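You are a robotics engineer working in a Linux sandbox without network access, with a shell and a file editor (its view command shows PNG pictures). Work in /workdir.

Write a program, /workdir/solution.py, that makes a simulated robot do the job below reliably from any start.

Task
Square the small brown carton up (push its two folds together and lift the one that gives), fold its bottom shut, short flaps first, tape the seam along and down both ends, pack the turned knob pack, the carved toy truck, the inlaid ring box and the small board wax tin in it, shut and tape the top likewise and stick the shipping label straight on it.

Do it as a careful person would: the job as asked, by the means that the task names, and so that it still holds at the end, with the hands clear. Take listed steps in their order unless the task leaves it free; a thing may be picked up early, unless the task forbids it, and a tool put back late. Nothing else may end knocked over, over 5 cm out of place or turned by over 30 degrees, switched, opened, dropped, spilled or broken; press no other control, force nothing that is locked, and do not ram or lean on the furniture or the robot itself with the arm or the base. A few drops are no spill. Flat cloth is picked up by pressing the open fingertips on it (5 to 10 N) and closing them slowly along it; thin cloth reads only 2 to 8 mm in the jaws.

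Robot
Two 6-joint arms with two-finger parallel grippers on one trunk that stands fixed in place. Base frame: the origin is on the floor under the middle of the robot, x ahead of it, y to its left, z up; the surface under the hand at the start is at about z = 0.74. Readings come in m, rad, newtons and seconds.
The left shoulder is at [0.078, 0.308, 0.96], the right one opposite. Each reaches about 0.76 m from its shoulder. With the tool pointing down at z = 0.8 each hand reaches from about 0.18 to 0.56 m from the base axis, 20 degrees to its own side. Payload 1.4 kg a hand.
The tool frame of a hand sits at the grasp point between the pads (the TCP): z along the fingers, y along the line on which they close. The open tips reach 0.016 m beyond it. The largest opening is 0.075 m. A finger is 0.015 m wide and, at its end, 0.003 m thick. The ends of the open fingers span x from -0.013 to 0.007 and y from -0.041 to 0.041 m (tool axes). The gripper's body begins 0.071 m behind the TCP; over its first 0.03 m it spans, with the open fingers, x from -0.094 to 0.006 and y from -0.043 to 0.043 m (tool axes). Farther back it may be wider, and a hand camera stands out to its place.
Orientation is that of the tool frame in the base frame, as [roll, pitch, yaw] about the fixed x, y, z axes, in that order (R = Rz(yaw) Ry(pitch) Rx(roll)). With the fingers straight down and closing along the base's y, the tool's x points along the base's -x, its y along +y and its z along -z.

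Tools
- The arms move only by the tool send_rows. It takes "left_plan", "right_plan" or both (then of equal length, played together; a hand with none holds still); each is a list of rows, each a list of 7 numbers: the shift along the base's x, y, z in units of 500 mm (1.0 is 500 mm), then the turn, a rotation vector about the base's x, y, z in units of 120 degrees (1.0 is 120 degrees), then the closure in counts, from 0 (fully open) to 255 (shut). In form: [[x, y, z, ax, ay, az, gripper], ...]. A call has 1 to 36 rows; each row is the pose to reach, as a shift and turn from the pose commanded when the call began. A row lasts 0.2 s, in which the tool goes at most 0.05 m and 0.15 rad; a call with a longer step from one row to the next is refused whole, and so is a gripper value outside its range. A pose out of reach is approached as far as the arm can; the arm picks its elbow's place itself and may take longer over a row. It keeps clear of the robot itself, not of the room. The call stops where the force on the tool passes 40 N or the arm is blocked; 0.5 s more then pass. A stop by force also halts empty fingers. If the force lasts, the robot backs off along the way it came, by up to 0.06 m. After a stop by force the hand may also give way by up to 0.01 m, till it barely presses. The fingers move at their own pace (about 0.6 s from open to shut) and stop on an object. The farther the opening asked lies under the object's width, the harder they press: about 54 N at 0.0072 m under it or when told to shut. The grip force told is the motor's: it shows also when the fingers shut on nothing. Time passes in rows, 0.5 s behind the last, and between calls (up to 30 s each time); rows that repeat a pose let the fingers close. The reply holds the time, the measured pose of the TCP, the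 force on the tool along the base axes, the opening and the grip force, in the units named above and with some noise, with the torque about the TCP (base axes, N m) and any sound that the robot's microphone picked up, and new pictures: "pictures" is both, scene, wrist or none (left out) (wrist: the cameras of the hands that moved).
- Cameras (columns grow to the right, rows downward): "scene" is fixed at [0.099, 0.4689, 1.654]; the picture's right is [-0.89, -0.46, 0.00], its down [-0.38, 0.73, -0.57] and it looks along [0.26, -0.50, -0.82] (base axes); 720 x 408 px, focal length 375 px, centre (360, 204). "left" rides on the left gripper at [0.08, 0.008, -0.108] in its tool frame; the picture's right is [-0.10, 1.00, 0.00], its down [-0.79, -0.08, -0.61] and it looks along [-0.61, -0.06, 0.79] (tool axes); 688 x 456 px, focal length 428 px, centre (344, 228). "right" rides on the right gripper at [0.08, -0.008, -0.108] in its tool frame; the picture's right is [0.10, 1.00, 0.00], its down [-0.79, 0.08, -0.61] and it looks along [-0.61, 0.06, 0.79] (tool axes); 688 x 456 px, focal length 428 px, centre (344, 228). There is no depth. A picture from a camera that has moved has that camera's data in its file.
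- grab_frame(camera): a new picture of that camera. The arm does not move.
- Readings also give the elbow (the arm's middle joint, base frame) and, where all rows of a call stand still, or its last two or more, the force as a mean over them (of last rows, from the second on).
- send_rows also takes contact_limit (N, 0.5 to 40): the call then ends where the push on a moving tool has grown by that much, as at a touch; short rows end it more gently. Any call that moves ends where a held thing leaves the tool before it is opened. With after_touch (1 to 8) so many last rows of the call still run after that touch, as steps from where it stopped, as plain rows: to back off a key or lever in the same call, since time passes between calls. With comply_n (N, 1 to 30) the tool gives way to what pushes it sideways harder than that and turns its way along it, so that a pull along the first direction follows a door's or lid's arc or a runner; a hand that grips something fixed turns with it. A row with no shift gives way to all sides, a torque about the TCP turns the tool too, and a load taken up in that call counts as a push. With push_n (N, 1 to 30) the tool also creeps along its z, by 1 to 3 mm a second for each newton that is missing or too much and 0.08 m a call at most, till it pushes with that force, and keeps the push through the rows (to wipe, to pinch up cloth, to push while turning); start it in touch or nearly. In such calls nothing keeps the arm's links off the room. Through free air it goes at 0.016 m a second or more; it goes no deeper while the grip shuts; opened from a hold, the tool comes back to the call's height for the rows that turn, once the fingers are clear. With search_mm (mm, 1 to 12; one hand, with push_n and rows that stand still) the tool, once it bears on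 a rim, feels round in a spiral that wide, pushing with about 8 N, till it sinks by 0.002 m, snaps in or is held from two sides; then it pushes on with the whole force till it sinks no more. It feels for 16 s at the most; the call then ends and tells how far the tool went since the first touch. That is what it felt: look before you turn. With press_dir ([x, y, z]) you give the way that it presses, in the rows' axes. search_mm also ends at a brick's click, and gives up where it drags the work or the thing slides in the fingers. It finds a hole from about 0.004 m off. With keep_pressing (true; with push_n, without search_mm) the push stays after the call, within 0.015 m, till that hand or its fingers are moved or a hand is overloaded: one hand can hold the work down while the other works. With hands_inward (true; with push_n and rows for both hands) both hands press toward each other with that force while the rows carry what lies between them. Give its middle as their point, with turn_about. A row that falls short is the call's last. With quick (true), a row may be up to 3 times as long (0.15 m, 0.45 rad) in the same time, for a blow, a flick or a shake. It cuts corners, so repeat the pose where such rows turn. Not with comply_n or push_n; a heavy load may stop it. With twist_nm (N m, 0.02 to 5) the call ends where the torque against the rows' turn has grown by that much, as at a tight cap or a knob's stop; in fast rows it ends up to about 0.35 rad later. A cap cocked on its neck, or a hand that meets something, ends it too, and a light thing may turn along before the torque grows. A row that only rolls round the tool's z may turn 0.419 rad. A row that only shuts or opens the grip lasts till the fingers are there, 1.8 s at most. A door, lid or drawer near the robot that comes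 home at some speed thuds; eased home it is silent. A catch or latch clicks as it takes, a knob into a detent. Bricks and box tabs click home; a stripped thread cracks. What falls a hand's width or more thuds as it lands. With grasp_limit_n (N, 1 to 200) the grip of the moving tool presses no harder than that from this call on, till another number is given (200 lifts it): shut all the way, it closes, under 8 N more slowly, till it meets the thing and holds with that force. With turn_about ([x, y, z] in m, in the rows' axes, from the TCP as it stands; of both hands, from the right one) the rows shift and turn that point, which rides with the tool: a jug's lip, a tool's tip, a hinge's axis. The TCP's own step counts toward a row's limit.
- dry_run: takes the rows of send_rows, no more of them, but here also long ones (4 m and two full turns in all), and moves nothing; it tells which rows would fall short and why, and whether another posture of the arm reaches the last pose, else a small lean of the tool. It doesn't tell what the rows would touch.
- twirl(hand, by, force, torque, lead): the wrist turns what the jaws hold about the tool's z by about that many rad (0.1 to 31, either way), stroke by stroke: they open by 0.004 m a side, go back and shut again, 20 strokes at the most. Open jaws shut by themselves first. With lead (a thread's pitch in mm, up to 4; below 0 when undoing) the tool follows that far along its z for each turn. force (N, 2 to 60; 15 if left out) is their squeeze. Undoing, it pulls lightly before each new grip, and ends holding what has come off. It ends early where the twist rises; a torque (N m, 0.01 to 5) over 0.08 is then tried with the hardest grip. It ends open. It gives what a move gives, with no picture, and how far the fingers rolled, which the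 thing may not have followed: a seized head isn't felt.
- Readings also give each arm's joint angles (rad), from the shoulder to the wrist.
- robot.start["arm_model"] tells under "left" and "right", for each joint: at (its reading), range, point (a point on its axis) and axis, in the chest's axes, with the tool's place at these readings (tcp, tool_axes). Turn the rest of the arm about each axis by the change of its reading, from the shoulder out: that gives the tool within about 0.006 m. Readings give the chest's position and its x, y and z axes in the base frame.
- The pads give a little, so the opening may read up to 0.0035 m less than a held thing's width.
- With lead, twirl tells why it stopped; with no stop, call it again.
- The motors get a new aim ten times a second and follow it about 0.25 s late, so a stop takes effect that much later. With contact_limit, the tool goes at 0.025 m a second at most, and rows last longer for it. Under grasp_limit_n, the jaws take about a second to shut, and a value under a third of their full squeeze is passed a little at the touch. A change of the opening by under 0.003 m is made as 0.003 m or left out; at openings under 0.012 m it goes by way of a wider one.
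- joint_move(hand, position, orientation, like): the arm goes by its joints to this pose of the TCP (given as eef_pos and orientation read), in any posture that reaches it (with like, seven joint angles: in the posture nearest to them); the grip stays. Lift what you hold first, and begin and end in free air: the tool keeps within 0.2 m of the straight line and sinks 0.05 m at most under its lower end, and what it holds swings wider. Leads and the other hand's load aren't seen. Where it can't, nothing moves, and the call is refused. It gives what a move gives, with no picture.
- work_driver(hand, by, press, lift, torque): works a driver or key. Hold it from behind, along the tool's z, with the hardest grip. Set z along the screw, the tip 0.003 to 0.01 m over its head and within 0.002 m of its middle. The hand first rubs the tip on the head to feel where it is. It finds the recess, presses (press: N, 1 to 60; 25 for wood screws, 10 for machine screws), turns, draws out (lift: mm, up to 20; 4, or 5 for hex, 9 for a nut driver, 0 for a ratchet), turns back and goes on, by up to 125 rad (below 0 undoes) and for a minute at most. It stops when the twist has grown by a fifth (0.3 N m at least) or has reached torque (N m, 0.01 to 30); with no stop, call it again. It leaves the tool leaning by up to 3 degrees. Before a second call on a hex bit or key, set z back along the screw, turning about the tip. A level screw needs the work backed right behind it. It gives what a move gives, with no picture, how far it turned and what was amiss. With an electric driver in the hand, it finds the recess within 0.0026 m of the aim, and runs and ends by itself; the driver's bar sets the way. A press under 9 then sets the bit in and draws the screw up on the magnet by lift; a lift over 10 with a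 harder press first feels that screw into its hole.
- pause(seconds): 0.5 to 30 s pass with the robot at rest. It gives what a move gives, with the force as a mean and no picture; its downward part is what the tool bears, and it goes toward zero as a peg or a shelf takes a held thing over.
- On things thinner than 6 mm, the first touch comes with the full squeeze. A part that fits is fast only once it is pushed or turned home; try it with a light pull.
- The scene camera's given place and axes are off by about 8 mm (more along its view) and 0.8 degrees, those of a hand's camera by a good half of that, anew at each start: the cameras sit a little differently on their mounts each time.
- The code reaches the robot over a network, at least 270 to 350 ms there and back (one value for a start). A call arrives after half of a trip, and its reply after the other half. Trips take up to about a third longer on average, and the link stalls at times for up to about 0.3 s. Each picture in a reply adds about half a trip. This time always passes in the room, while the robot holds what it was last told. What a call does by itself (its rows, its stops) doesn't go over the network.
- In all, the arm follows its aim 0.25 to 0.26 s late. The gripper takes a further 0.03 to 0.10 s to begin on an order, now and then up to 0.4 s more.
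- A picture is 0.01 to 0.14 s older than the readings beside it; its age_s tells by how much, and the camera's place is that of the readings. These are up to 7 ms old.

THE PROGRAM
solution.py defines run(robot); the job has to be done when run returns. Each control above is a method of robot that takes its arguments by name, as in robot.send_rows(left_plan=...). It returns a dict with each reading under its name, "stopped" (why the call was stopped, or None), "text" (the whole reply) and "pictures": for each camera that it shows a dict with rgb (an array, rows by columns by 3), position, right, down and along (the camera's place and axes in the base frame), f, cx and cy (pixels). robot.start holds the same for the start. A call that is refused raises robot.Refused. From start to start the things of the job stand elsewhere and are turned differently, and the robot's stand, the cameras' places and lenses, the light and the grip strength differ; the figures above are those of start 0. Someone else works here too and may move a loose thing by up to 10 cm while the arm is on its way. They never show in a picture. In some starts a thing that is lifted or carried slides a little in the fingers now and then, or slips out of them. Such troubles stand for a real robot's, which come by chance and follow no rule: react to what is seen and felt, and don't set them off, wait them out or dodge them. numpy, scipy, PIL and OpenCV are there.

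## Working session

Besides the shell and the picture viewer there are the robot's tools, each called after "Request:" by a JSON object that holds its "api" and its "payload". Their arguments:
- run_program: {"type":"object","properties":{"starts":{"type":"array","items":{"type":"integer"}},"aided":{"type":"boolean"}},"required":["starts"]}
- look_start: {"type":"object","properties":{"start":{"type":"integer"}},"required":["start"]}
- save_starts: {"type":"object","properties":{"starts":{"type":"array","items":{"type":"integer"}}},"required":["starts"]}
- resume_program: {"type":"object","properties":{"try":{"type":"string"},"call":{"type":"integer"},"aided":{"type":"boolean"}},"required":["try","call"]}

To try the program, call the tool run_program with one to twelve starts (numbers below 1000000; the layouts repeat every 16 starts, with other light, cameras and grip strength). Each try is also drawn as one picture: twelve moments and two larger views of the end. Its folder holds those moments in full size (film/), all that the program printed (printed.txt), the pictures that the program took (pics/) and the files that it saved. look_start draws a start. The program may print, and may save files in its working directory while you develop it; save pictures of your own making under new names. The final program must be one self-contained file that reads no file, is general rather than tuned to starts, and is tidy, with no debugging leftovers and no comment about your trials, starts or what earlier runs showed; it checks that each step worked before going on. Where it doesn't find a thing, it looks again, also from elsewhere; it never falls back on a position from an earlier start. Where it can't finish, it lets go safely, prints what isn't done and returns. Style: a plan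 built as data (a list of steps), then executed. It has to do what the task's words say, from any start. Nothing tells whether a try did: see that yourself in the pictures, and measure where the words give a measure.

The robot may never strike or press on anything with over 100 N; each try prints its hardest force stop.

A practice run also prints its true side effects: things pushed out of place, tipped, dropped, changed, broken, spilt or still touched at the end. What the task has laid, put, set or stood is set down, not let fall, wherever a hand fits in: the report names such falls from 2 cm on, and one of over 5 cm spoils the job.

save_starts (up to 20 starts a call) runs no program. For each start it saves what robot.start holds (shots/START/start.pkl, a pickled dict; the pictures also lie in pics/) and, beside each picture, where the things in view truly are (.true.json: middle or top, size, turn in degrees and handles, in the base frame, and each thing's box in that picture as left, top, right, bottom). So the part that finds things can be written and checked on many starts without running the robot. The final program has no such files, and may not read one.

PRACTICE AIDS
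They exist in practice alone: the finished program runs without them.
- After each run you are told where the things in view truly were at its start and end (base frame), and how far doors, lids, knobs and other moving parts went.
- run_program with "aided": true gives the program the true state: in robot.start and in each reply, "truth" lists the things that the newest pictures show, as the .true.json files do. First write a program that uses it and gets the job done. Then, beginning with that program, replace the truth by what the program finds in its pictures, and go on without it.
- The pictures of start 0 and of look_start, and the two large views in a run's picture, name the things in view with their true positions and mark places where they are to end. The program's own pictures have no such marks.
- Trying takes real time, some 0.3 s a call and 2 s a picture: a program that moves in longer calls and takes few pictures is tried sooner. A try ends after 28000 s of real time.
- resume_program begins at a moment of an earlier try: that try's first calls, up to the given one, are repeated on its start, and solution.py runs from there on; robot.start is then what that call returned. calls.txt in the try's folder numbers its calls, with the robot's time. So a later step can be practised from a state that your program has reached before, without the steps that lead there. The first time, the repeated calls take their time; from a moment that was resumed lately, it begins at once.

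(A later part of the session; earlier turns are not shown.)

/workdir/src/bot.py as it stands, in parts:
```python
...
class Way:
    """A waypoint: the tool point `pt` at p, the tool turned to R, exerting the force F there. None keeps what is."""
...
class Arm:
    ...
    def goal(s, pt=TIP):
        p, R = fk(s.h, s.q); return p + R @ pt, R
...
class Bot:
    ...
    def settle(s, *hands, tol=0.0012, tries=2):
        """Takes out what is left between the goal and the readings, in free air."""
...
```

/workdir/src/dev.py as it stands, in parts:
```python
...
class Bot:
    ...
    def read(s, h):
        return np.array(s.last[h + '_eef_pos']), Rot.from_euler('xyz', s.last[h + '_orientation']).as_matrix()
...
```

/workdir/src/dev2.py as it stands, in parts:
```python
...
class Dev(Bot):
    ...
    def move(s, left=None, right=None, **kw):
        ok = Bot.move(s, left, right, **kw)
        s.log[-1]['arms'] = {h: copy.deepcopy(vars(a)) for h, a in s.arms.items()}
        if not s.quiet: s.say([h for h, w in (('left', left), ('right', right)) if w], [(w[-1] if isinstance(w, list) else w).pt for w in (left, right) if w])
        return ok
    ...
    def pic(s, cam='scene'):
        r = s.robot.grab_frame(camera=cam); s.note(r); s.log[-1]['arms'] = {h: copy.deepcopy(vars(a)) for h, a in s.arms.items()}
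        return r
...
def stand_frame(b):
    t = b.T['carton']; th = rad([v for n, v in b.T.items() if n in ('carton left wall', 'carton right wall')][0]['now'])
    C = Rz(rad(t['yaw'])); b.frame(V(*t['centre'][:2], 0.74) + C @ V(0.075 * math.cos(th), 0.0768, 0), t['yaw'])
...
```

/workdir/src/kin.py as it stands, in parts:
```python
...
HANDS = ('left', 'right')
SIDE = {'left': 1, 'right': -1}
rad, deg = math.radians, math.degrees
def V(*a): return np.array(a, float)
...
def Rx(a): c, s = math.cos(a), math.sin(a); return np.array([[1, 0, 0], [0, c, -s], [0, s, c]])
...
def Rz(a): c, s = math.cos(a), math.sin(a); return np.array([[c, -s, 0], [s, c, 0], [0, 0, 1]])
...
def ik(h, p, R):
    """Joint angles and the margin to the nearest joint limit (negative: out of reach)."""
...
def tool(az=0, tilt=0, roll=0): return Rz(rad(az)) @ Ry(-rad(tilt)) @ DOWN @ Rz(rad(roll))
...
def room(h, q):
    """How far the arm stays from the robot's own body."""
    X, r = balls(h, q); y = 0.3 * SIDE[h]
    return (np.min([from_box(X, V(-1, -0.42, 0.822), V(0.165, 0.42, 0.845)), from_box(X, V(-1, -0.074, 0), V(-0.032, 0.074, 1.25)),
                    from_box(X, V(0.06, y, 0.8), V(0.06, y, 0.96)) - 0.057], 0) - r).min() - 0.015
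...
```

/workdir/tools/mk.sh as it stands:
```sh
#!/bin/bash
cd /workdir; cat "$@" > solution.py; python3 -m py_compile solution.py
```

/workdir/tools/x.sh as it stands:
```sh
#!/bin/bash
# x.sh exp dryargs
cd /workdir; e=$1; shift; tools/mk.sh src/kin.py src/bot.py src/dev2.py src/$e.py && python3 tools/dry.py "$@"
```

```bash
cd /workdir; cat src/vis0.py tools/cal1.py tools/common.py tools/sheet.py tools/crop.py; ls runs
```

```text
CL, CW, CH, CT = 0.22, 0.15, 0.101, 0.0035
FL_LONG, FL_SHORT, SLOT = 0.0755, 0.0755, 0.0035
def carton_boxes(skew, flaps):
    """Boxes (centre, axes, half) in the front wall's frame (origin on its outer face). flaps: bottom F,R,B,L then top F,R,B,L."""
    c, s = math.cos(skew), math.sin(skew)
    P = [V(-CL / 2, 0, CT), V(CL / 2, 0, CT)]
    P += [P[1] + CW * V(c, 0, s), P[0] + CW * V(c, 0, s)]
    out = []; Y = V(0, 1, 0)
    for i in range(4):
        a, b = P[i], P[(i + 1) % 4]; w = np.linalg.norm(b - a); u = (b - a) / w
        n = np.cross(u, Y); long = i % 2 == 0
        hh = CH / 2 if long else CH / 2 - CT
        out.append(((a + b) / 2 - n * CT / 2, np.c_[u, Y, n], V(w / 2, hh, CT / 2)))
        for k, sg in enumerate((-1, 1)):
            f = flaps[4 * k + i]; ln = FL_LONG if long else FL_SHORT
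            d = sg * Y * math.cos(f) + n * math.sin(f); m = n * math.cos(f) - sg * Y * math.sin(f)
            out.append(((a + b) / 2 + sg * hh * Y + d * ln / 2 - m * CT / 2, np.c_[u, d, m], V(w / 2 - SLOT, ln / 2, CT / 2)))
    return out
def placed(boxes, R, t): return [(R @ c + t, R @ A, h) for c, A, h in boxes]
SIGNS = np.array([[a, b, c] for a in (-1, 1) for b in (-1, 1) for c in (-1, 1)], float)
EDGES = [(i, j) for i in range(8) for j in range(i) if bin(i ^ j).count('1') == 1]
def corners(boxes): return np.array([c + (SIGNS * h) @ A.T for c, A, h in boxes])
class View:
    def __init__(s, pic):
        s.rgb = pic['rgb']; s.f = pic['f']; s.c = V(pic['cx'] - 0.5, pic['cy'] - 0.5)
        u, _, vt = np.linalg.svd(np.array([pic['right'], pic['down'], pic['along']]).T)
        s.R = u @ vt; s.p = V(*pic['position'])
    def px(s, X):
        v = (np.asarray(X) - s.p) @ s.R
        return v[..., :2] / np.maximum(v[..., 2:], 0.01) * s.f + s.c
    def ray(s, uv):
        uv = (np.asarray(uv, float) - s.c) / s.f
        return np.concatenate([uv, np.ones_like(uv[..., :1])], -1) @ s.R.T
    def on_z(s, uv, z):
        d = s.ray(uv)
        return s.p + d * ((z - s.p[2]) / d[..., 2:])
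def ray_hits(o, D, boxes):
    """Least t at which each ray o + t D meets a box (inf: none)."""
    best = np.full(len(D), np.inf)
    for c, A, h in boxes:
        oo = (o - c) @ A; dd = D @ A; dd[np.abs(dd) < 1e-9] = 1e-9
        a = (-h - oo) / dd; b = (h - oo) / dd
        t0 = np.minimum(a, b).max(1); t1 = np.maximum(a, b).min(1)
        best = np.where((t0 < t1) & (t0 > 0), np.minimum(best, t0), best)
    return best
def outline(view, boxes, gap=0.008):
    """Samples on the outline: (box, corner i, corner j, share), outward normals."""
    C = corners(boxes); S = []
    for b in range(len(boxes)):
        for i, j in EDGES:
            n = int(np.linalg.norm(C[b, i] - C[b, j]) / gap)
            S += [(b, i, j, (k + 0.5) / n) for k in range(n)]
    S = np.array(S); ix = S[:, :3].astype(int)
    A, B = C[ix[:, 0], ix[:, 1]], C[ix[:, 0], ix[:, 2]]
    X = A + (B - A) * S[:, 3:]; uv = view.px(X); d = view.px(X + (B - A) * 0.01) - uv
    d /= np.linalg.norm(d, axis=1)[:, None] + 1e-9; n = d[:, ::-1] * [1, -1]
    hit = lambda k: np.isfinite(ray_hits(view.p, view.ray(uv + n * k), boxes))
    a, b, a2, b2 = hit(0.15), hit(-0.15), hit(4), hit(-4)
    ok = (a != b) & (a2 == a) & (b2 == b) & (((X - view.p) @ view.R[:, 2]) > 0.03)
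    n[a] *= -1
    return S[ok], n[ok]
def at(boxes, S):
    C = corners(boxes); ix = S[:, :3].astype(int)
    return C[ix[:, 0], ix[:, 1]] * (1 - S[:, 3:]) + C[ix[:, 0], ix[:, 2]] * S[:, 3:]
def seek(field, uv, n, reach, w=3):
    """Offset along n of the step from 1 to 0 in field (nan: unknown)."""
    k = np.arange(-reach - w, reach + w + 1)
    g = (uv[:, None] + n[:, None] * k[None, :, None]).astype('float32')
    prof = cv2.remap(field, g[..., 0], g[..., 1], cv2.INTER_LINEAR, borderMode=cv2.BORDER_CONSTANT, borderValue=np.nan)
    m = 2 * reach + 1
    sc = sum(prof[:, w - j:w - j + m] - prof[:, w + j:w + j + m] for j in range(1, w + 1)) / w
    sc = np.nan_to_num(sc, nan=-1)
    i = np.argmax(sc - 0.3 * np.abs(k[w:-w]) / reach, 1).clip(1, m - 2); r = np.arange(len(uv))
    a, b, c = sc[r, i - 1], sc[r, i], sc[r, i + 1]
    return i - reach + np.clip(0.5 * (c - a) / np.maximum(2 * b - a - c, 1e-3), -1, 1), (b > 0.5) & (np.minimum(a, c) > 0)
import sys, pickle
exec(open('src/base0.py').read()); exec(open('src/vis0.py').read())
from scipy.optimize import least_squares
run=sys.argv[1]
L=pickle.load(open(run+'/log.pkl','rb'))
T={t['name'].replace('small brown ',''):t for r in L for t in r.get('truth',[])}
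a=V(*T['carton left wall']['centre']);b=V(*T['carton back wall']['centre']);yaw=math.atan2(*(b-a)[1::-1])
R=Rz(yaw);t=a-R@V(-0.035,0,0);t[2]=0.74
B=placed(carton_boxes(rad(2),[0]*8),R,t)
P=[]
for r in L[1:]:
    for c,p in (r.get('pictures') or {}).items():
        v=View(p);v.cam=c;v.r=r;P.append(v)
masks={}
for c in('left','right'):
    st=np.array([p.rgb.max(2) for p in P if p.cam==c]); m=(np.percentile(st,70,axis=0)<80).astype('uint8')
    masks[c]=cv2.dilate(m,np.ones((7,7),'uint8'))>0
out=[];ims=[]
for v in P:
    f=v.rgb.astype('float32')+1;gray=f[(f.min(2)>120)&(f.max(2)/f.min(2)<1.25)].mean(0);f/=gray
    f=cv2.GaussianBlur(f,(0,0),0.7)
    c=(f[...,0]-f[...,2])/f.sum(2);h=(f[...,0]-f[...,1])/(f[...,0]-f[...,2]+1e-6)
    F=np.clip(c/0.2,0,1);F[c>0.32]=np.nan
    if v.cam in masks:F[masks[v.cam]]=np.nan
    v.F=F;v.R0=v.R.copy();v.p0=v.p.copy()
def setv(v,x): v.R=rotv(x[3:])@v.R0;v.p=v.p0+x[:3]
def setq(v,x):
    h=v.cam;K=Kin(L[0]['arm_model'][h],V(0,0,.96));q=np.array(v.r[h+'_joint angles'])[[0,1,3,4,5,6]]
    p0,R0=K.fk(q);p1,R1=K.fk(q+x[:6]);D=R1@R0.T
    v.R=D@v.R0@rotv(x[9:12]);v.p=p1+D@(v.p0-p0)+v.R@x[6:9]
def fit(Vs,setf,x,sig,reaches):
    x0=x.copy()
    for reach in reaches:
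        D=[]
        for v in Vs:
            setf(v,x);S,n=outline(v,B);X=at(B,S);uv=v.px(X);d,ok=seek(v.F,uv,n,reach)
            D.append((X[ok],n[ok],(uv+n*d[:,None])[ok]))
        def res(y):
            o=[]
            for v,(X,n,u) in zip(Vs,D): setf(v,y);o.append(((v.px(X)-u)*n).sum(1))
            return np.concatenate(o+[(y-x0)/sig])
        r=least_squares(res,x,loss='cauchy',f_scale=max(1,reach/6),max_nfev=8,x_scale=sig);x=r.x
    for v in Vs:setf(v,x)
    return x,r.fun[:-len(x)],r
for h in('right','left'):
    Vs=[v for v in P if v.cam==h]
    x,f,_=fit(Vs,setq,np.zeros(12),np.r_[[0.05]*6,[0.003]*3,[0.005]*3],[60,60,40,25,15,8,5])
    print(h,'dq',np.round(np.degrees(x[:6]),2),'mount',np.round(x[6:9]*1000,1),np.round(np.degrees(x[9:]),2),'med',np.median(np.abs(f)))
    for v in Vs:
        setq(v,x);R0,p0=v.R0,v.p0;v.R0=v.R.copy();v.p0=v.p.copy()
        y,f,r=fit([v],setv,np.zeros(6),np.r_[[0.01]*3,[0.03]*3],[15,8,5,4])
        sd=np.sqrt(np.diag(np.linalg.inv(r.jac.T@r.jac)))
        q=np.array(v.r[h+'_joint angles'])[[0,1,3,4,5,6]]
        print('  ',len(f),'%.2f'%np.median(np.abs(f)),np.round(y[:3]*1000),np.round(np.degrees(y[3:]),1),'sd %.1f'%np.degrees(sd[3:].max()),np.round(q,1))
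        out.append((h,q,p0,R0,v.p,v.R,r.jac.T@r.jac,v.r))
        im=v.rgb.copy();S,n=outline(v,B,0.003)
        for u in v.px(at(B,S)):cv2.circle(im,tuple(np.round(u).astype(int)),1,(255,0,255),-1)
        ims.append(im)
v=P[0];y,f,r=fit([v],setv,np.zeros(6),np.r_[[0.008]*3,[0.014]*3],[15,8,5,4]);print('scene',np.round(y[:3]*1000),np.round(np.degrees(y[3:]),1),np.median(np.abs(f)))
cv2.imwrite('pics/a.png',np.vstack([np.hstack(ims[k:k+2]) for k in(0,4,18)])[...,::-1])
pickle.dump(out,open(run+'/cal.pkl','wb'))
import sys
for f in ('kin','dev','vis0'): exec(open(f'/workdir/src/{f}.py').read())
MOUNT={9:{'right':([-1.1,-5,-0.6],[-0.44,-0.05,-0.03]),'left':([-0.5,0.9,9.2],[0.36,0.02,1.33])},15:{'right':([1.2,4.9,8.5],[0.26,-0.32,-0.13]),'left':([-1.9,-6.7,9.2],[-0.26,0.02,1.27])}}
SCENE={9:([-29,-1,1],[0.1,-2.4,0.4]),15:([-22,-1,8],[-0.3,-0.1,0.1])}
def views(run,start=9):
    L=pickle.load(open(f'/workdir/runs/{run}/log.pkl','rb'));out=[];last=L[0]
    for r in L[1:]:
        if 'left_eef_pos' in r:last=r
        for c,p in (r.get('pictures') or {}).items():
            v=View(p);v.cam=c;v.r=r;v.n=r['n']
            if c=='scene':
                v.p=v.p+V(*SCENE[start][0])/1000;v.R=rotv(np.radians(SCENE[start][1]))@v.R
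            else:
                q=np.array(last[c+'_joint angles'])[[0,1,3,4,5,6]];p0,R0=fk(c,q);p1,R1=fk(c,q+np.radians(DQ[start][c]));D=R1@R0.T
                v.R=D@v.R@rotv(np.radians(MOUNT[start][c][1]));v.p=p1+D@(v.p-p0)+v.R@V(*MOUNT[start][c][0])/1000;v.tool=(p1,R1)
            out.append(v)
    return out
def plane(v,o,ex,ey,xs,ys):
    X,Y=np.meshgrid(xs,ys);uv=v.px(o+X[...,None]*ex+Y[...,None]*ey).astype('float32')
    return cv2.remap(v.rgb,uv[...,0],uv[...,1],cv2.INTER_CUBIC)
def save(im,name='a'): cv2.imwrite(f'/workdir/pics/{name}.png',np.ascontiguousarray(im[...,::-1]))
import sys
from PIL import Image, ImageDraw
# sheet.py out cols scale files...
out, cols, sc = sys.argv[1], int(sys.argv[2]), float(sys.argv[3])
ims = [Image.open(f).convert('RGB') for f in sys.argv[4:]]
ims = [i.resize((int(i.width*sc), int(i.height*sc)), Image.LANCZOS) for i in ims]
w = max(i.width for i in ims); h = max(i.height for i in ims)
W = Image.new('RGB', (w*cols, h*((len(ims)+cols-1)//cols)))
for k, i in enumerate(ims):
    ImageDraw.Draw(i).text((3, 3), sys.argv[4+k].split('/')[-1], fill=(255, 255, 0))
    W.paste(i, (k % cols*w, k//cols*h))
W.save(out)
import sys
from PIL import Image, ImageDraw
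# crop.py cols scale x0 y0 x1 y1 files...
cols, sc = int(sys.argv[1]), float(sys.argv[2]); box = tuple(map(int, sys.argv[3:7])); fs = sys.argv[7:]
ims = [Image.open(f).convert('RGB').crop(box) for f in fs]
ims = [i.resize((int(i.width*sc), int(i.height*sc)), Image.LANCZOS) for i in ims]
w, h = ims[0].size
W = Image.new('RGB', (w*cols, h*((len(ims)+cols-1)//cols)))
for k, i in enumerate(ims):
    ImageDraw.Draw(i).text((3, 3), fs[k].split('/')[-1], fill=(255, 0, 255))
    W.paste(i, (k % cols*w, k//cols*h))
W.save('/workdir/pics/a.png')
002_start7
003_start7
004_start15
004_start9
005_start15
005_start9
006_start9
007_start9
008_start9
009_start9
010_start9
011_start9
012_start25
012_start3
012_start9
013_start9
014_start9
015_start9
016_start9
017_start9
018_start9
019_start9
020_start9
021_start9
022_start9
023_start9
024_start9
025_start9
026_start9
027_start9
028_start9
029_start9
030_start9
031_start9
032_start9
033_start9
034_start9
035_start9
036_start9
037_start9
038_start9
039_start9
040_start9
041_start9
042_start9
043_start9
```

View /workdir/pics/lay.png

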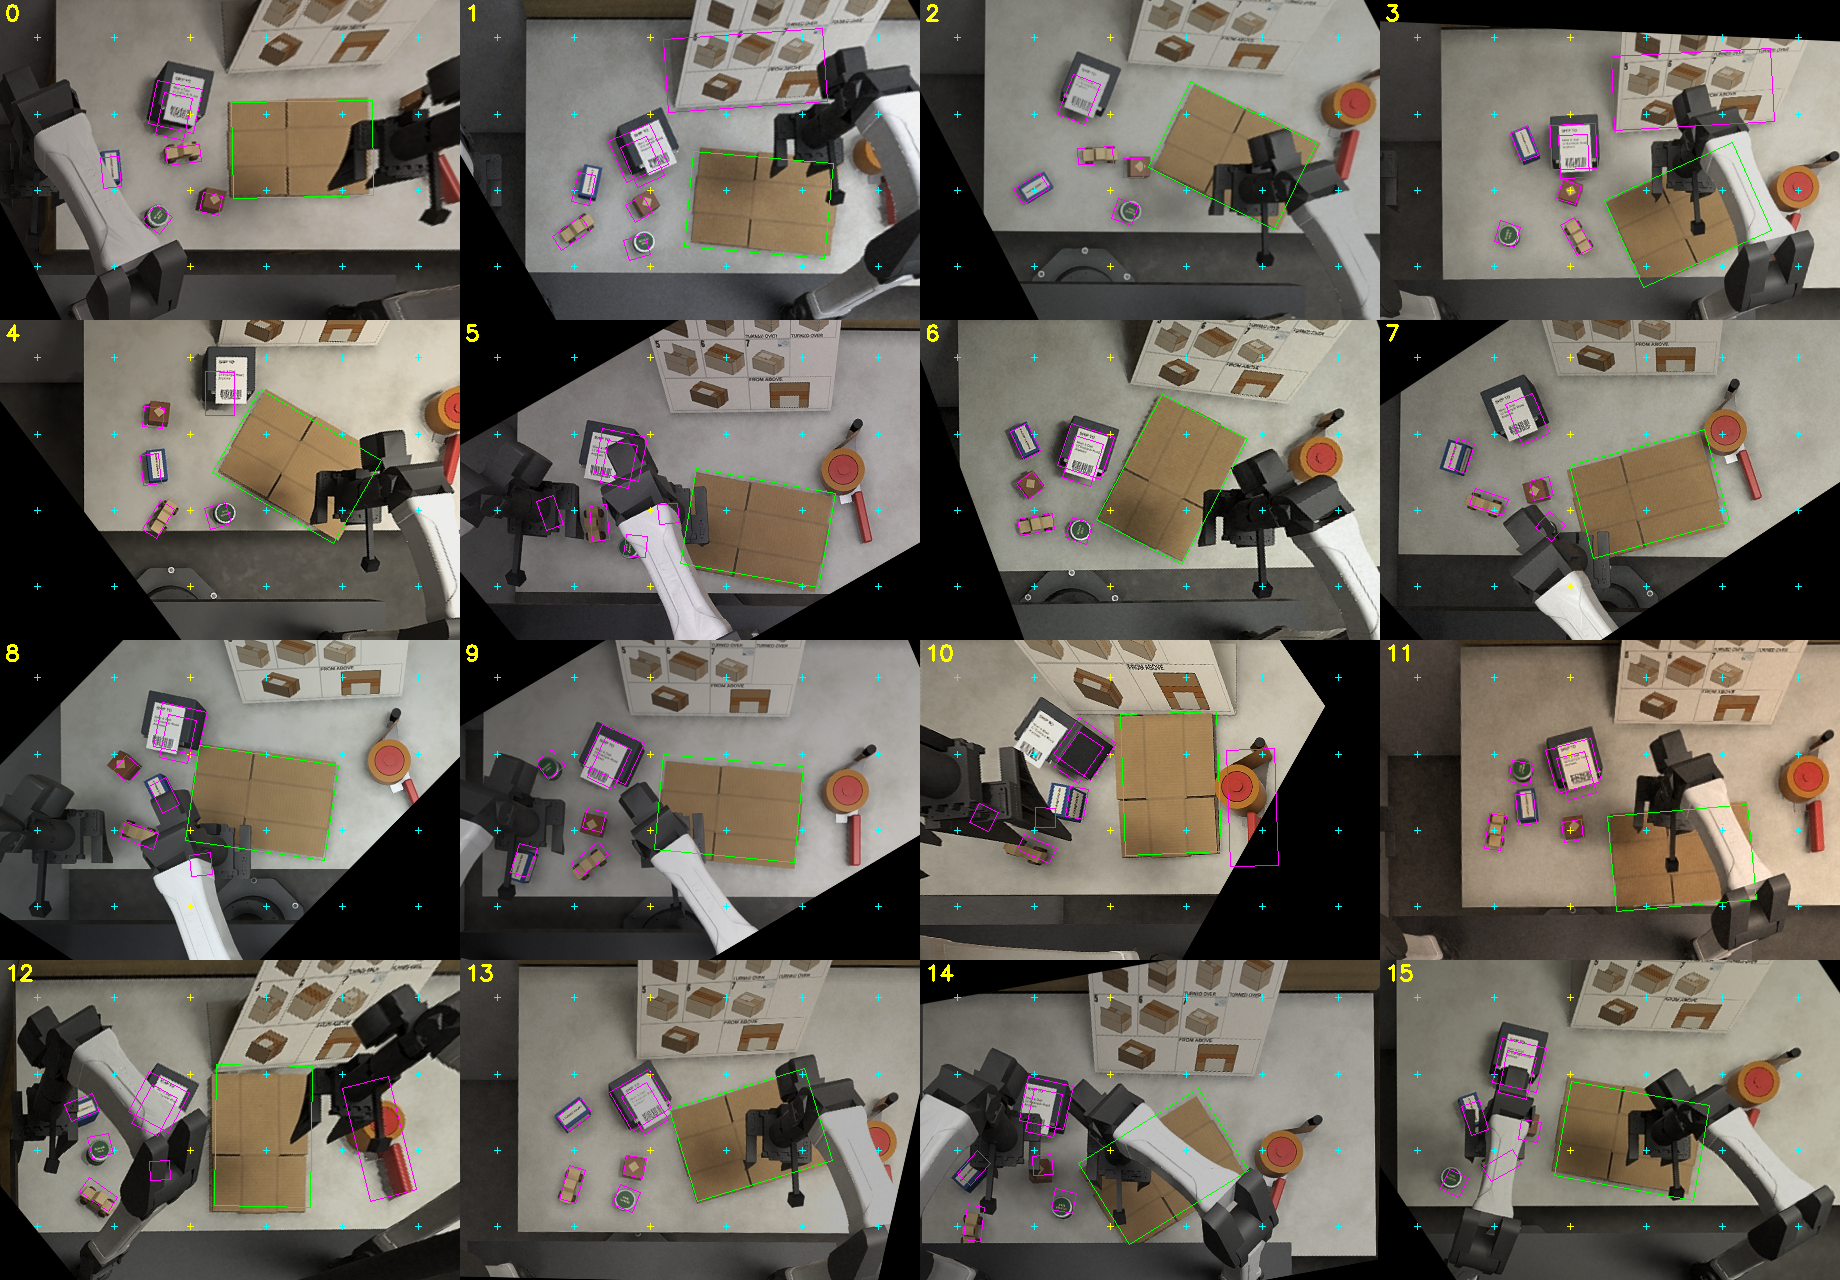

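```bash
cd /workdir; cat /tmp/f4.py | head -60; cat > /tmp/g1.py <<'E'
exec(open('/workdir/src/kin.py').read())
TIP=V(-0.002,0,0.016)
# clamp: hand lean 'a' from vertical in plane containing seam axis; rotated by rho about the seam axis (rho>0: fingers point away from robot)
for cx,cy in ((0.33,-0.1),(0.38,-0.1),(0.44,-0.1),(0.38,-0.15),(0.38,-0.05)):
  for a in (35,45,55,65,75):
   for roll in (0,180):
    o=[]
    for h in HANDS:
        ok=[]
        for rho in range(-90,121,5):
            C=Rz(rad(-90)); R=C@Rx(rad(rho))@Rz(rad(0 if h=='left' else 180))@tool(0,a,roll)
            p=V(cx,cy+SIDE[h]*0.1135,0.74+0.13)
            q,m=ik(h,p-R@TIP,R)
            if m>0.09 and room(h,q)>0: ok.append(rho)
        o.append((min(ok),max(ok),len(ok)*5-5) if ok else None)
    if all(o): print(cx,cy,a,roll,o)
E
python3 /tmp/g1.py
```

```text
exec(open('/tmp/f3.py').read().split('for run,n')[0])
g=V(-0.048,-0.018,0.025)
for tau in (0,18):
 G=Ry(-rad(tau))@REV
 for az in (115,125,135):
  print('tau',tau,'az',az)
  for cx in (0.32,0.38,0.44):
   o=f'  {cx}'
   for cy in (-0.22,-0.15,-0.08):
    o+=f' | {cy}:'
    for rim in (0.92,0.848):
        d=Rz(rad(az))[:,0]; far=V(d[1],-d[0],0); c=V(cx,cy,rim)
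        RB=[];GG=[];m=9;w=None
        for s,z,i in ((-.16,-.055,88),(-.126,-.055,88),(-.126,0,88),(-.08,.012,75),(0,.012,60),(.06,.012,52),(.115,.012,50),(.126,-.055,50),(.17,-.055,55)):
            R=gunR(d,i); ro=c+d*s+U*z; q,mm=ik('right',ro+R@(g-ROLLER),R@G); mm=min(mm,room('right',q)+0.08)
            if mm<m: m=mm; w=s
            if 0<=s<.15: RB.append(balls('right',q)); GG.append((ro+(GB[:,:3]-ROLLER)@R.T,GB[:,3]))
        if m<0.08: o+=f' x{w:+.2f}          '; continue
        RB=np.vstack([b[0] for b in RB]),np.hstack([b[1] for b in RB]); GG=np.vstack([b[0] for b in GG]),np.hstack([b[1] for b in GG]); best=(-99,0,0,0)
        for psi,le,ro in itertools.product((30,45,60,75,90),(30,45,60,75),(-90,-45,0)):
            R=tool(az-180-psi,le,ro); p=c+d*0.07+far*0.055-R@TIP; q,mm=ik('left',p,R)
            if mm<0.08: continue
            L=balls('left',q)
            if (L[0][:-1,2]-L[1][:-1]).min()<min(rim,0.845): continue
            best=max(best,(round(min(gap(L,RB)-0.045,gap((L[0][:-1],L[1][:-1]),GG))*1000),psi,le,ro))
        o+=' %3d(%2d,%2d,%3d)'%best+' '
   print(o)
0.33 -0.1 35 0 [(-40, 70, 110), (-30, 45, 75)]
0.33 -0.1 35 180 [(-50, 65, 15), (-35, 55, 90)]
0.33 -0.1 45 0 [(-50, 65, 115), (-30, 45, 75)]
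0.33 -0.1 45 180 [(50, 60, 10), (-35, 70, 105)]
0.33 -0.1 55 0 [(-60, 60, 120), (-25, 50, 75)]
0.33 -0.1 55 180 [(45, 55, 10), (-35, 75, 110)]
0.33 -0.1 65 0 [(-75, 55, 130), (-25, -15, 10)]
0.33 -0.1 65 180 [(50, 55, 5), (-35, 70, 105)]
0.33 -0.1 75 0 [(-65, 45, 110), (85, 85, 0)]
0.38 -0.1 35 0 [(-30, 70, 100), (-25, 55, 80)]
0.38 -0.1 35 180 [(-40, 70, 30), (-25, 70, 95)]
0.38 -0.1 45 0 [(-40, 70, 110), (-25, 55, 80)]
0.38 -0.1 45 180 [(-50, 65, 30), (-25, 75, 100)]
0.38 -0.1 55 0 [(-50, 65, 115), (-20, 70, 90)]
0.38 -0.1 55 180 [(-60, 65, 30), (-30, 80, 110)]
0.38 -0.1 65 0 [(-65, 60, 125), (-15, 80, 10)]
0.38 -0.1 65 180 [(45, 65, 20), (-25, 75, 100)]
0.38 -0.1 75 180 [(50, 65, 15), (-15, 65, 80)]
0.44 -0.1 35 0 [(-20, 75, 95), (-15, 70, 85)]
0.44 -0.1 35 180 [(-30, 75, 50), (-20, 75, 95)]
0.44 -0.1 45 0 [(-30, 75, 105), (-15, 70, 85)]
0.44 -0.1 45 180 [(-35, 75, 55), (-20, 75, 95)]
0.44 -0.1 55 0 [(-40, 70, 110), (-15, 75, 90)]
0.44 -0.1 55 180 [(30, 75, 45), (-20, 80, 100)]
0.44 -0.1 65 0 [(-50, 70, 120), (-10, 80, 35)]
0.44 -0.1 65 180 [(35, 75, 40), (-15, 85, 100)]
0.44 -0.1 75 180 [(50, 80, 30), (0, 60, 60)]
0.38 -0.15 35 0 [(-30, 75, 105), (-20, 55, 75)]
0.38 -0.15 35 180 [(55, 70, 15), (-20, 75, 95)]
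0.38 -0.15 45 0 [(-45, 70, 115), (-15, 65, 80)]
0.38 -0.15 45 180 [(55, 70, 15), (-20, 80, 100)]
0.38 -0.15 55 0 [(-60, 70, 130), (-10, -10, 0)]
0.38 -0.15 55 180 [(50, 65, 15), (-20, 80, 100)]
0.38 -0.15 65 180 [(55, 65, 10), (-10, 70, 80)]
0.38 -0.15 75 180 [(-85, 65, 10), (20, 45, 25)]
0.38 -0.05 35 0 [(-30, 70, 100), (-25, 55, 80)]
0.38 -0.05 35 180 [(-35, 65, 100), (-30, 65, 95)]
0.38 -0.05 45 0 [(-35, 65, 100), (-30, 55, 85)]
0.38 -0.05 45 180 [(-45, 65, 110), (-35, 70, 105)]
0.38 -0.05 55 0 [(-45, 65, 110), (-30, 60, 90)]
0.38 -0.05 55 180 [(-50, 65, 115), (-35, 70, 105)]
0.38 -0.05 65 0 [(-55, 60, 115), (-30, 70, 100)]
0.38 -0.05 65 180 [(-60, 65, 125), (-40, 75, 115)]
0.38 -0.05 75 0 [(-65, 55, 120), (-25, 75, 75)]
0.38 -0.05 75 180 [(30, 65, 35), (-40, 65, 105)]
```

```bash
cd /workdir; cat > src/e20.py <<'E'
def make(robot): return Dev(robot, 9, ('043_start9', 202))
def main(b):
    stand_frame(b); W, F = b.W, b.F; b.mute = ('carton left bottom flap', 'carton right bottom flap', 'carton left wall', 'carton right wall')
    yaw0 = b.T['carton']['yaw']; c0 = b.O.copy()
    def at(h, c, yaw, z, rho, out=0, f=0, **k):
        C = Rz(rad(yaw)); R = C @ Rx(rad(rho)) @ Rz(rad(0 if h == 'left' else 180)) @ tool(0, 50, 0 if h == 'left' else 180)
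        return Way(V(*c[:2], 0.74 + z / 1000) - C[:, 0] * SIDE[h] * (0.1135 + 0.003 + out / 1000), R, 50, F=C[:, 0] * SIDE[h] * f, **k)
    both = lambda *a, **k: {h: at(h, *a, **k) for h in HANDS}
    b.move(right=Way(b.right.goal()[0] + V(0, -0.03, 0.04)))
    b.move(**both(c0, yaw0, 200, 50, 70, joints=True), hold=1)
    b.move(**both(c0, yaw0, 125, 66, 25), hold=1); b.settle(*HANDS)
    b.move(**both(c0, yaw0, 125, 66, 0, 2), step=0.01, hold=1)
    b.move(**both(c0, yaw0, 125, 66, 0, 12), step=0.01, hold=3); b.pic()
    c1 = V(0.40, -0.12)
    mid = lambda k: c0[:2] + (c1 - c0[:2]) * k
    for k, z, r in ((0, 145, 66), (0.4, 160, 46), (0.8, 160, 21), (1, 140, -4), (1, 100, -24), (1, 80, -24)):
        b.move(**both(mid(k), yaw0 + (-90 - yaw0) * k, z, r, 0, 12), step=0.012, turn=0.08, hold=1)
    b.pic()
    b.move(**both(c1, -90, 80, -24, 0, 0), hold=1)
    b.move(**both(c1, -90, 85, -24, 30, 0), hold=1)
    b.move(**both(c1, -90, 220, 10, 50, 0), hold=1)
E
tools/x.sh e20 043_start9 202
```

```text
TROUBLE the right arm cannot reach [ 0.353 -0.404  0.966] [-0.46  0.32  1.46  1.62  1.18 -2.07]
```

```bash
cd /workdir; sed -i 's/both(c0, yaw0, 200, 50, 70, joints=True)/both(c0, yaw0, 165, 62, 35, joints=True)/' src/e20.py; tools/x.sh e20 043_start9 202; python3 - <<'E'
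import pickle
L=pickle.load(open('/workdir/runs/043_start9/log.pkl','rb'))
r=[a for a in L if a.get('n',-1)<=202 and 'left_eef_pos' in a][-1]
print(r['left_eef_pos'],r['right_eef_pos'],r['left_orientation'],r['right_orientation'])
E
```

```text
TROUBLE the right arm cannot reach [ 0.353 -0.404  0.966] [-0.46  0.32  1.46  1.62  1.18 -2.07]

[0.3713, 0.0146, 0.9091] [0.3523, -0.3852, 0.9381] [3.065, 1.148, 1.465] [3.041, 0.473, -1.684]
```

```bash
cd /workdir; sed -i "s/b.move(right=Way(b.right.goal()\[0\] + V(0, -0.03, 0.04)))/b.move(right=Way(V(0.36, -0.45, 0.97), tool(20, 40, 90), joints=True))/" src/e20.py; tools/x.sh e20 043_start9 202
```

```text
dry ok
```

Request:
{"api": "resume_program", "payload": {"try": "043_start9", "call": 202, "aided": true}}

```text
start 9: the program ran to its end; ended at 471 s after 18 calls; force stops 0; side effects: none; picture: runs/044_start9/film.png
truly, at the start (base frame, m): small brown carton middle [0.464, -0.133, 0.742], turned -95.0 degrees; turned knob pack middle [0.32, 0.332, 0.758], turned -18.0 degrees; small brown carton inside top [0.419, -0.129, 0.818], turned -95.0 degrees; carved toy truck middle [0.323, 0.158, 0.759], turned -51.0 degrees; inlaid ring box middle [0.426, 0.146, 0.759], turned -104.0 degrees; small board wax tin middle [0.573, 0.263, 0.755], turned -50.0 degrees; shipping label middle [0.575, 0.106, 0.815], turned -115.0 degrees; small brown carton left bottom flap middle [0.382, -0.091, 0.748], turned to 0.0 degrees (shut 90.0, open 0.0); small brown carton front bottom flap middle [0.375, -0.125, 0.742], turned to 0.0 degrees (shut 90.0, open 0.0); small brown carton left wall middle [0.467, -0.098, 0.748], turned to 2.0 degrees (shut 90.0, open 0.0); small brown carton back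 bottom flap middle [0.362, -0.274, 0.751], turned to 0.0 degrees (shut 90.0, open 0.0); small brown carton left top flap middle [0.552, -0.106, 0.748], turned to 0.0 degrees (shut 90.0, open 0.0); small brown carton back wall middle [0.45, -0.283, 0.751], turned to 178.0 degrees (shut 90.0, open 0.0); small brown carton front top flap middle [0.552, -0.141, 0.742], turned to 0.0 degrees (shut 90.0, open 0.0); label feeder middle [0.599, 0.095, 0.777], turned -115.0 degrees; small brown carton back top flap middle [0.538, -0.291, 0.751], turned to 0.0 degrees (shut 90.0, open 0.0)
truly, at the end (base frame, m): small brown carton middle [0.248, -0.112, 0.866], turned -95.0 degrees; turned knob pack middle [0.32, 0.332, 0.758], turned -18.0 degrees; small brown carton inside top [0.325, -0.118, 0.911], turned -95.0 degrees; carved toy truck middle [0.323, 0.158, 0.759], turned -51.0 degrees; inlaid ring box middle [0.426, 0.146, 0.759], turned -104.0 degrees; small board wax tin middle [0.573, 0.263, 0.755], turned -50.0 degrees; shipping label middle [0.575, 0.106, 0.815], turned -115.0 degrees; small brown carton left bottom flap middle [0.331, -0.045, 0.913], turned to 89.7 degrees (shut 90.0, open 0.0); small brown carton left wall middle [0.334, -0.006, 0.866], turned to 89.8 degrees (shut 90.0, open 0.0); small brown carton right bottom flap middle [0.319, -0.191, 0.913], turned to 89.7 degrees (shut 90.0, open 0.0); small brown carton right wall middle [0.316, -0.229, 0.866], turned to 89.8 degrees (shut 90.0, open 0.0); small brown carton back bottom flap middle [0.363, -0.121, 0.917], turned to 89.7 degrees (shut 90.0, open 0.0); small brown carton back wall middle [0.401, -0.124, 0.866], turned to 90.2 degrees (shut 90.0, open 0.0); small brown carton front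 bottom flap middle [0.286, -0.115, 0.917], turned to 89.9 degrees (shut 90.0, open 0.0); small brown carton left top flap middle [0.334, -0.007, 0.782], turned to 1.5 degrees (shut 90.0, open 0.0); small brown carton right top flap middle [0.316, -0.229, 0.782], turned to 1.0 degrees (shut 90.0, open 0.0)
truly, parts that move: small brown carton left bottom flap turns from 90 (shut) to 0 (open) degrees: 0 at the start, 0 to 89.9 on the way, 89.7 at the end; small brown carton front bottom flap turns from 90 (shut) to 0 (open) degrees: 0 at the start, 0 to 90.2 on the way, 89.9 at the end; small brown carton left wall turns from 90 (shut) to 0 (open) degrees: 2 at the start, 2 to 89.8 on the way, 89.8 at the end; small brown carton back bottom flap turns from 90 (shut) to 0 (open) degrees: 0 at the start, 0 to 90 on the way, 89.7 at the end; small brown carton left top flap turns from 90 (shut) to 0 (open) degrees: 0 at the start, 0 to 3.7 on the way, 1.5 at the end; small brown carton back wall turns from 90 (shut) to 0 (open) degrees: 178 at the start, 90.2 to 178 on the way, 90.2 at the end; small brown carton front top flap turns from 90 (shut) to 0 (open) degrees: 0 at the start, 0 to 1.1 on the way, 1.1 at the end; small brown carton back top flap turns from 90 (shut) to 0 (open) degrees: 0 at the start, 0 to 1.5 on the way, 1.5 at the end
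#203 r [288 30 228] F[-0 1 -1] bb=90 fb=90 lt=1 c[278 -154 866] -95 t90
#204 l [-150 -3 169] F[3 3 -1] gap 60.7 r [153 -2 164] F[-2 3 -0] gap 60.7 bb=90 fb=90 lt=1 c[278 -154 866] -95 t90
#205 l [-138 -4 131] F[3 3 -1] gap 60.7 r [143 -2 123] F[-3 7 -0] gap 60.7 bb=90 fb=90 lt=1 c[278 -154 866] -95 t90
#206 l [-140 -3 125] F[4 4 -2] gap 60.7 r [141 0 125] F[-2 4 0] gap 60.7 bb=90 fb=90 lt=1 c[278 -154 866] -95 t90
#207 l [-142 2 125] F[2 2 -1] gap 60.7 bb=90 fb=90 lt=1 c[278 -154 866] -95 t90
#208 l [-119 1 130] F[7 4 -2] gap 60.7 r [120 -0 127] F[-6 6 -0] gap 60.7 bb=90 fb=90 lt=1 c[284 -155 866] -95 t90
#209 l [-115 2 132] F[15 3 -2] gap 60.7 r [118 -1 127] F[-15 5 0] gap 60.7 bb=90 fb=90 lt=1 c[284 -156 866] -96 t90
#211 l [-116 3 149] F[15 1 -0] gap 60.7 r [117 -1 143] F[-13 3 1] gap 60.7 bb=90 fb=90 lt=1 c[285 -155 884] -95 t91
#212 l [-131 6 158] F[12 -1 1] gap 60.7 r [100 23 156] F[-11 -2 1] gap 60.7 bb=90 fb=90 lt=1 c[278 -143 866] -93 t90
#213 l [-148 17 165] F[10 -1 3] gap 60.7 r [82 45 158] F[-11 -2 1] gap 60.7 bb=90 fb=90 lt=1 c[295 -131 866] -90 t90
#214 l [-151 41 172] F[11 -0 -1] gap 60.7 r [80 57 135] F[-14 -2 1] gap 60.7 bb=90 fb=90 lt=1 c[319 -131 883] -90 t97
#215 l [-148 50 134] F[10 -2 -3] gap 60.7 r [76 44 85] F[-12 0 3] gap 60.7 bb=90 bt=2 lt=4 rt=5 c[313 -131 903] -97 t90
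#216 l [-151 37 104] F[10 -1 -2] gap 60.7 r [76 45 69] F[-12 0 3] gap 60.7 bb=90 bt=1 lt=2 rt=1 c[248 -124 884] -95 t89
#218 l [-162 30 84] F[-1 -1 1] gap 60.5 r [77 48 71] F[-1 1 2] gap 60.7 bb=90 bt=1 lt=2 rt=1 c[251 -115 876] -95 t90
#219 l [-190 24 85] F[-1 -0 2] gap 60.7 r [101 54 87] F[0 0 -0] gap 60.7 bb=90 bt=2 lt=2 rt=1 c[248 -112 866] -95 t90
#220 l [-208 24 225] F[-0 -0 1] gap 60.7 r [122 54 218] F[-0 1 -0] gap 60.7 bb=90 fb=90 lt=2 rt=1 c[248 -112 866] -95 t90
```

View /workdir/runs/044_start9/film.png

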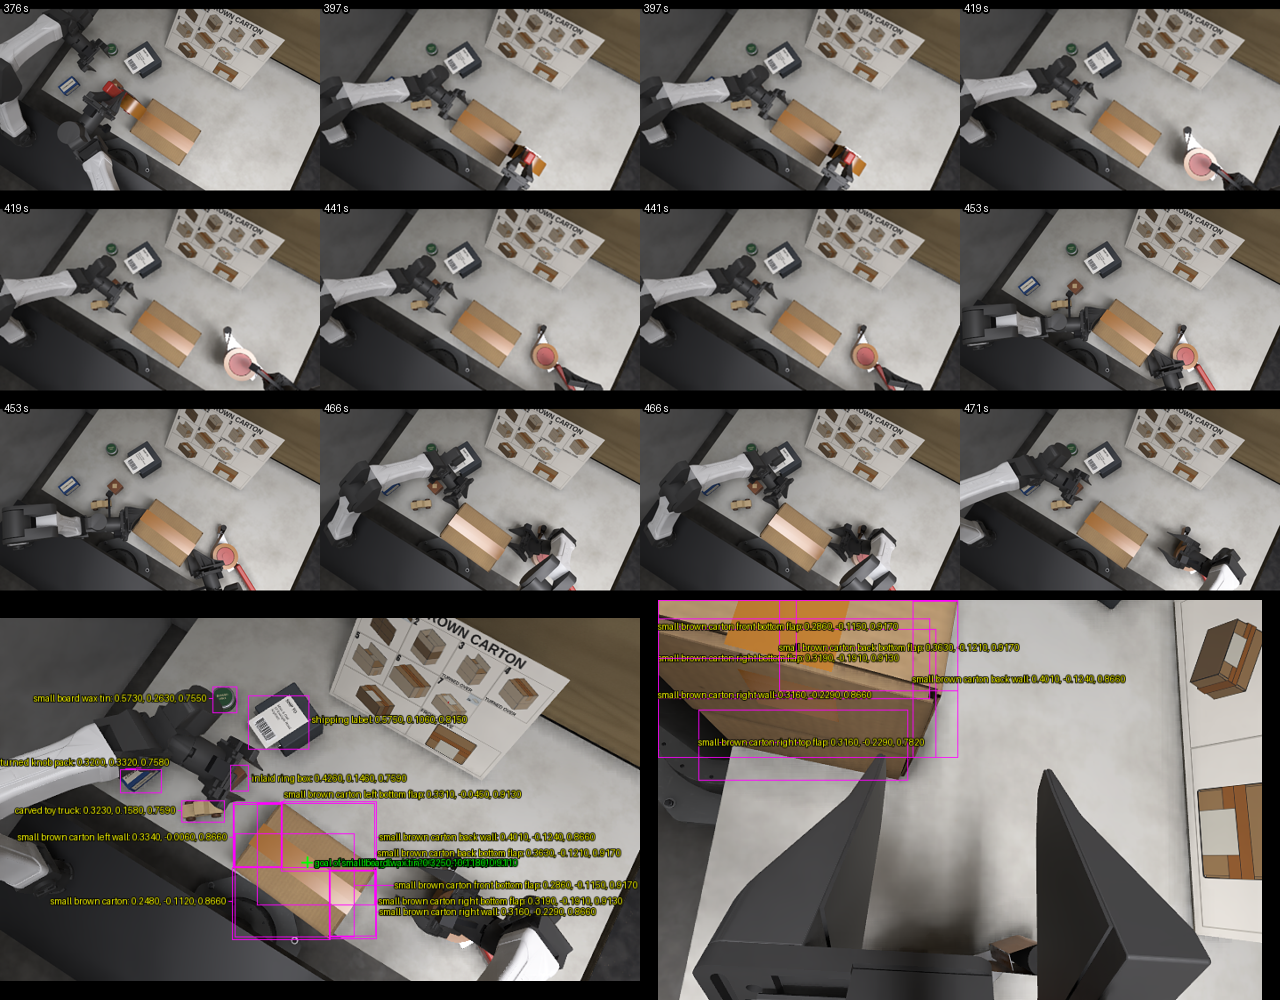

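```bash
cd /workdir; cat > /tmp/g2.py <<'E'
import sys
for f in ('kin','bot'): exec(open(f'/workdir/src/{f}.py').read())
np.set_printoptions(precision=2,suppress=True,linewidth=200)
L=pickle.load(open(f'/workdir/runs/{sys.argv[1]}/log.pkl','rb'))
for r in L:
    if r['n']>=int(sys.argv[2]) and r['n']<=int(sys.argv[3]) and 'arms' in r and 'left_eef_pos' in r:
        for h,a in r['arms'].items():
            q=a['q']; qr=a['q_read']+a['dq']; qc=ik(h,*a['cmd'])[0]+a['dq']
            print(r['n'],h[0],'goal',q,'miss',np.degrees(qr-q).round(1),'cmd',np.degrees(qc-q).round(1),'F',np.round(r[h+'_wrist_force']))
E
python3 /tmp/g2.py 044_start9 208 217; python3 tools/sheet.py pics/a.png 2 1 runs/044_start9/pics/*scene*.png; ls runs/044_start9/pics runs/044_start9/film
```

```text
208 l goal [ 0.89  0.52  2.62 -1.3   1.46 -1.27] miss [ 0.7 -0.7  0.3 -0.4  2.5  0.5] cmd [ 0.8  0.7 -0.9 -0.1 -1.3  0.1] F [0. 5. 1.]
208 r goal [-0.62  0.39  2.65 -0.33  0.29  0.78] miss [-0.8 -0.5 -0.2  1.4 -0.5 -1.5] cmd [ 0.8 -0.5  0.8  0.1 -0.4  0.4] F [-1. -5. -1.]
209 l goal [ 0.89  0.52  2.62 -1.3   1.46 -1.27] miss [ 0.9 -0.7 -0.2 -0.3  2.2  0.2] cmd [ 3.8  0.1 -3.  -2.9 -9.5  0.1] F [ 2. 16.  0.]
209 r goal [-0.62  0.39  2.65 -0.33  0.29  0.78] miss [-0.5 -0.5 -0.1  1.1 -0.5 -1.6] cmd [ 3.2 -0.1  2.3  2.5 -3.8  0.4] F [ -2. -13.  -0.]
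211 l goal [ 0.89  0.41  2.62 -1.19  1.46 -1.27] miss [ 0.8 -0.5 -0.5  0.5  2.5  0.7] cmd [ 3.8 -1.1 -2.6 -2.9 -9.5  0.1] F [ 3. 14. -2.]
211 r goal [-0.62  0.28  2.64 -0.22  0.29  0.78] miss [-0.1  0.2 -0.2  0.9  0.2 -1.3] cmd [ 3.2 -0.2  1.3  3.4 -3.8  0.4] F [ -1. -11.  -4.]
212 l goal [ 0.77  0.16  2.46 -0.57  1.29 -1.08] miss [ 1.7 -0.3 -0.1  1.4  1.9 -0.1] cmd [ 3.3 -1.  -2.7 -4.8 -9.4  0.4] F [ 0. 12. -1.]
212 r goal [-0.48  0.23  2.41  0.28  0.48  0.88] miss [ 0.3 -0.1 -0.1 -1.1  1.3 -1.9] cmd [ 3.5  0.3  0.9  3.6 -4.2  0.4] F [ -1. -12.  -1.]
213 l goal [ 0.61  0.2   2.14 -0.    1.04 -0.92] miss [ 1.6 -1.6  0.6  0.8  1.5  0.2] cmd [ 3.3  0.2 -2.4 -5.7 -8.5  0.4] F [-2. 15.  0.]
213 r goal [-0.36  0.38  2.07  0.75  0.65  1.02] miss [ 0.2 -0.3 -0.2 -1.7  0.9 -1.8] cmd [ 3.7  0.8  0.6  3.4 -4.7  0.4] F [ -3. -14.   1.]
214 l goal [ 0.5   0.45  1.78  0.44  0.8  -0.85] miss [ 0.7 -3.5 -0.5 -2.1  0.3  0.5] cmd [ 3.3  0.2 -2.1 -5.5 -8.   0.4] F [-3. 17.  4.]
214 r goal [-0.29  0.64  1.75  1.14  0.77  1.15] miss [-0.8 -0.3 -0.3 -2.   1.8 -1. ] cmd [ 3.9  0.8  0.4  2.9 -5.   0.4] F [ -2. -16.  -1.]
215 l goal [ 0.44  0.76  1.47  0.76  0.64 -0.85] miss [-0.1 -3.1 -0.6 -4.2 -2.7  1.6] cmd [ 3.3  0.  -1.9 -4.7 -8.1 -0.4] F [ 3. 14.  4.]
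215 r goal [-0.27  0.91  1.52  1.37  0.84  1.24] miss [ 0.3  0.8  0.3 -1.4  3.9 -0.6] cmd [ 3.9  0.9  0.3  2.5 -5.2  0.4] F [ -4. -13.  -5.]
216 l goal [ 0.44  0.79  1.49  0.7   0.64 -0.85] miss [ 0.1 -3.   1.4 -3.5 -2.7  1.8] cmd [ 3.3 -0.1 -1.  -5.6 -8.1 -0.4] F [ 2. 14.  3.]
216 r goal [-0.27  0.96  1.52  1.32  0.84  1.24] miss [ 0.5 -0.1  0.3 -1.5  4.  -1.5] cmd [ 3.9  1.   0.6  1.6 -5.2  0.4] F [ -1. -13.  -1.]
runs/044_start9/film:
00_376s.png
01_397s.png
02_397s.png
03_419s.png
04_419s.png
05_441s.png
06_441s.png
07_453s.png
08_453s.png
09_466s.png
10_466s.png
11_471s.png

runs/044_start9/pics:
261_right.json
261_right.png
270_scene.json
270_scene.png
277_scene.json
277_scene.png
```

```bash
cd /workdir; python3 tools/crop.py 2 2.2 130 100 530 400 runs/044_start9/pics/*scene*.png
```

```text
(no output)
```

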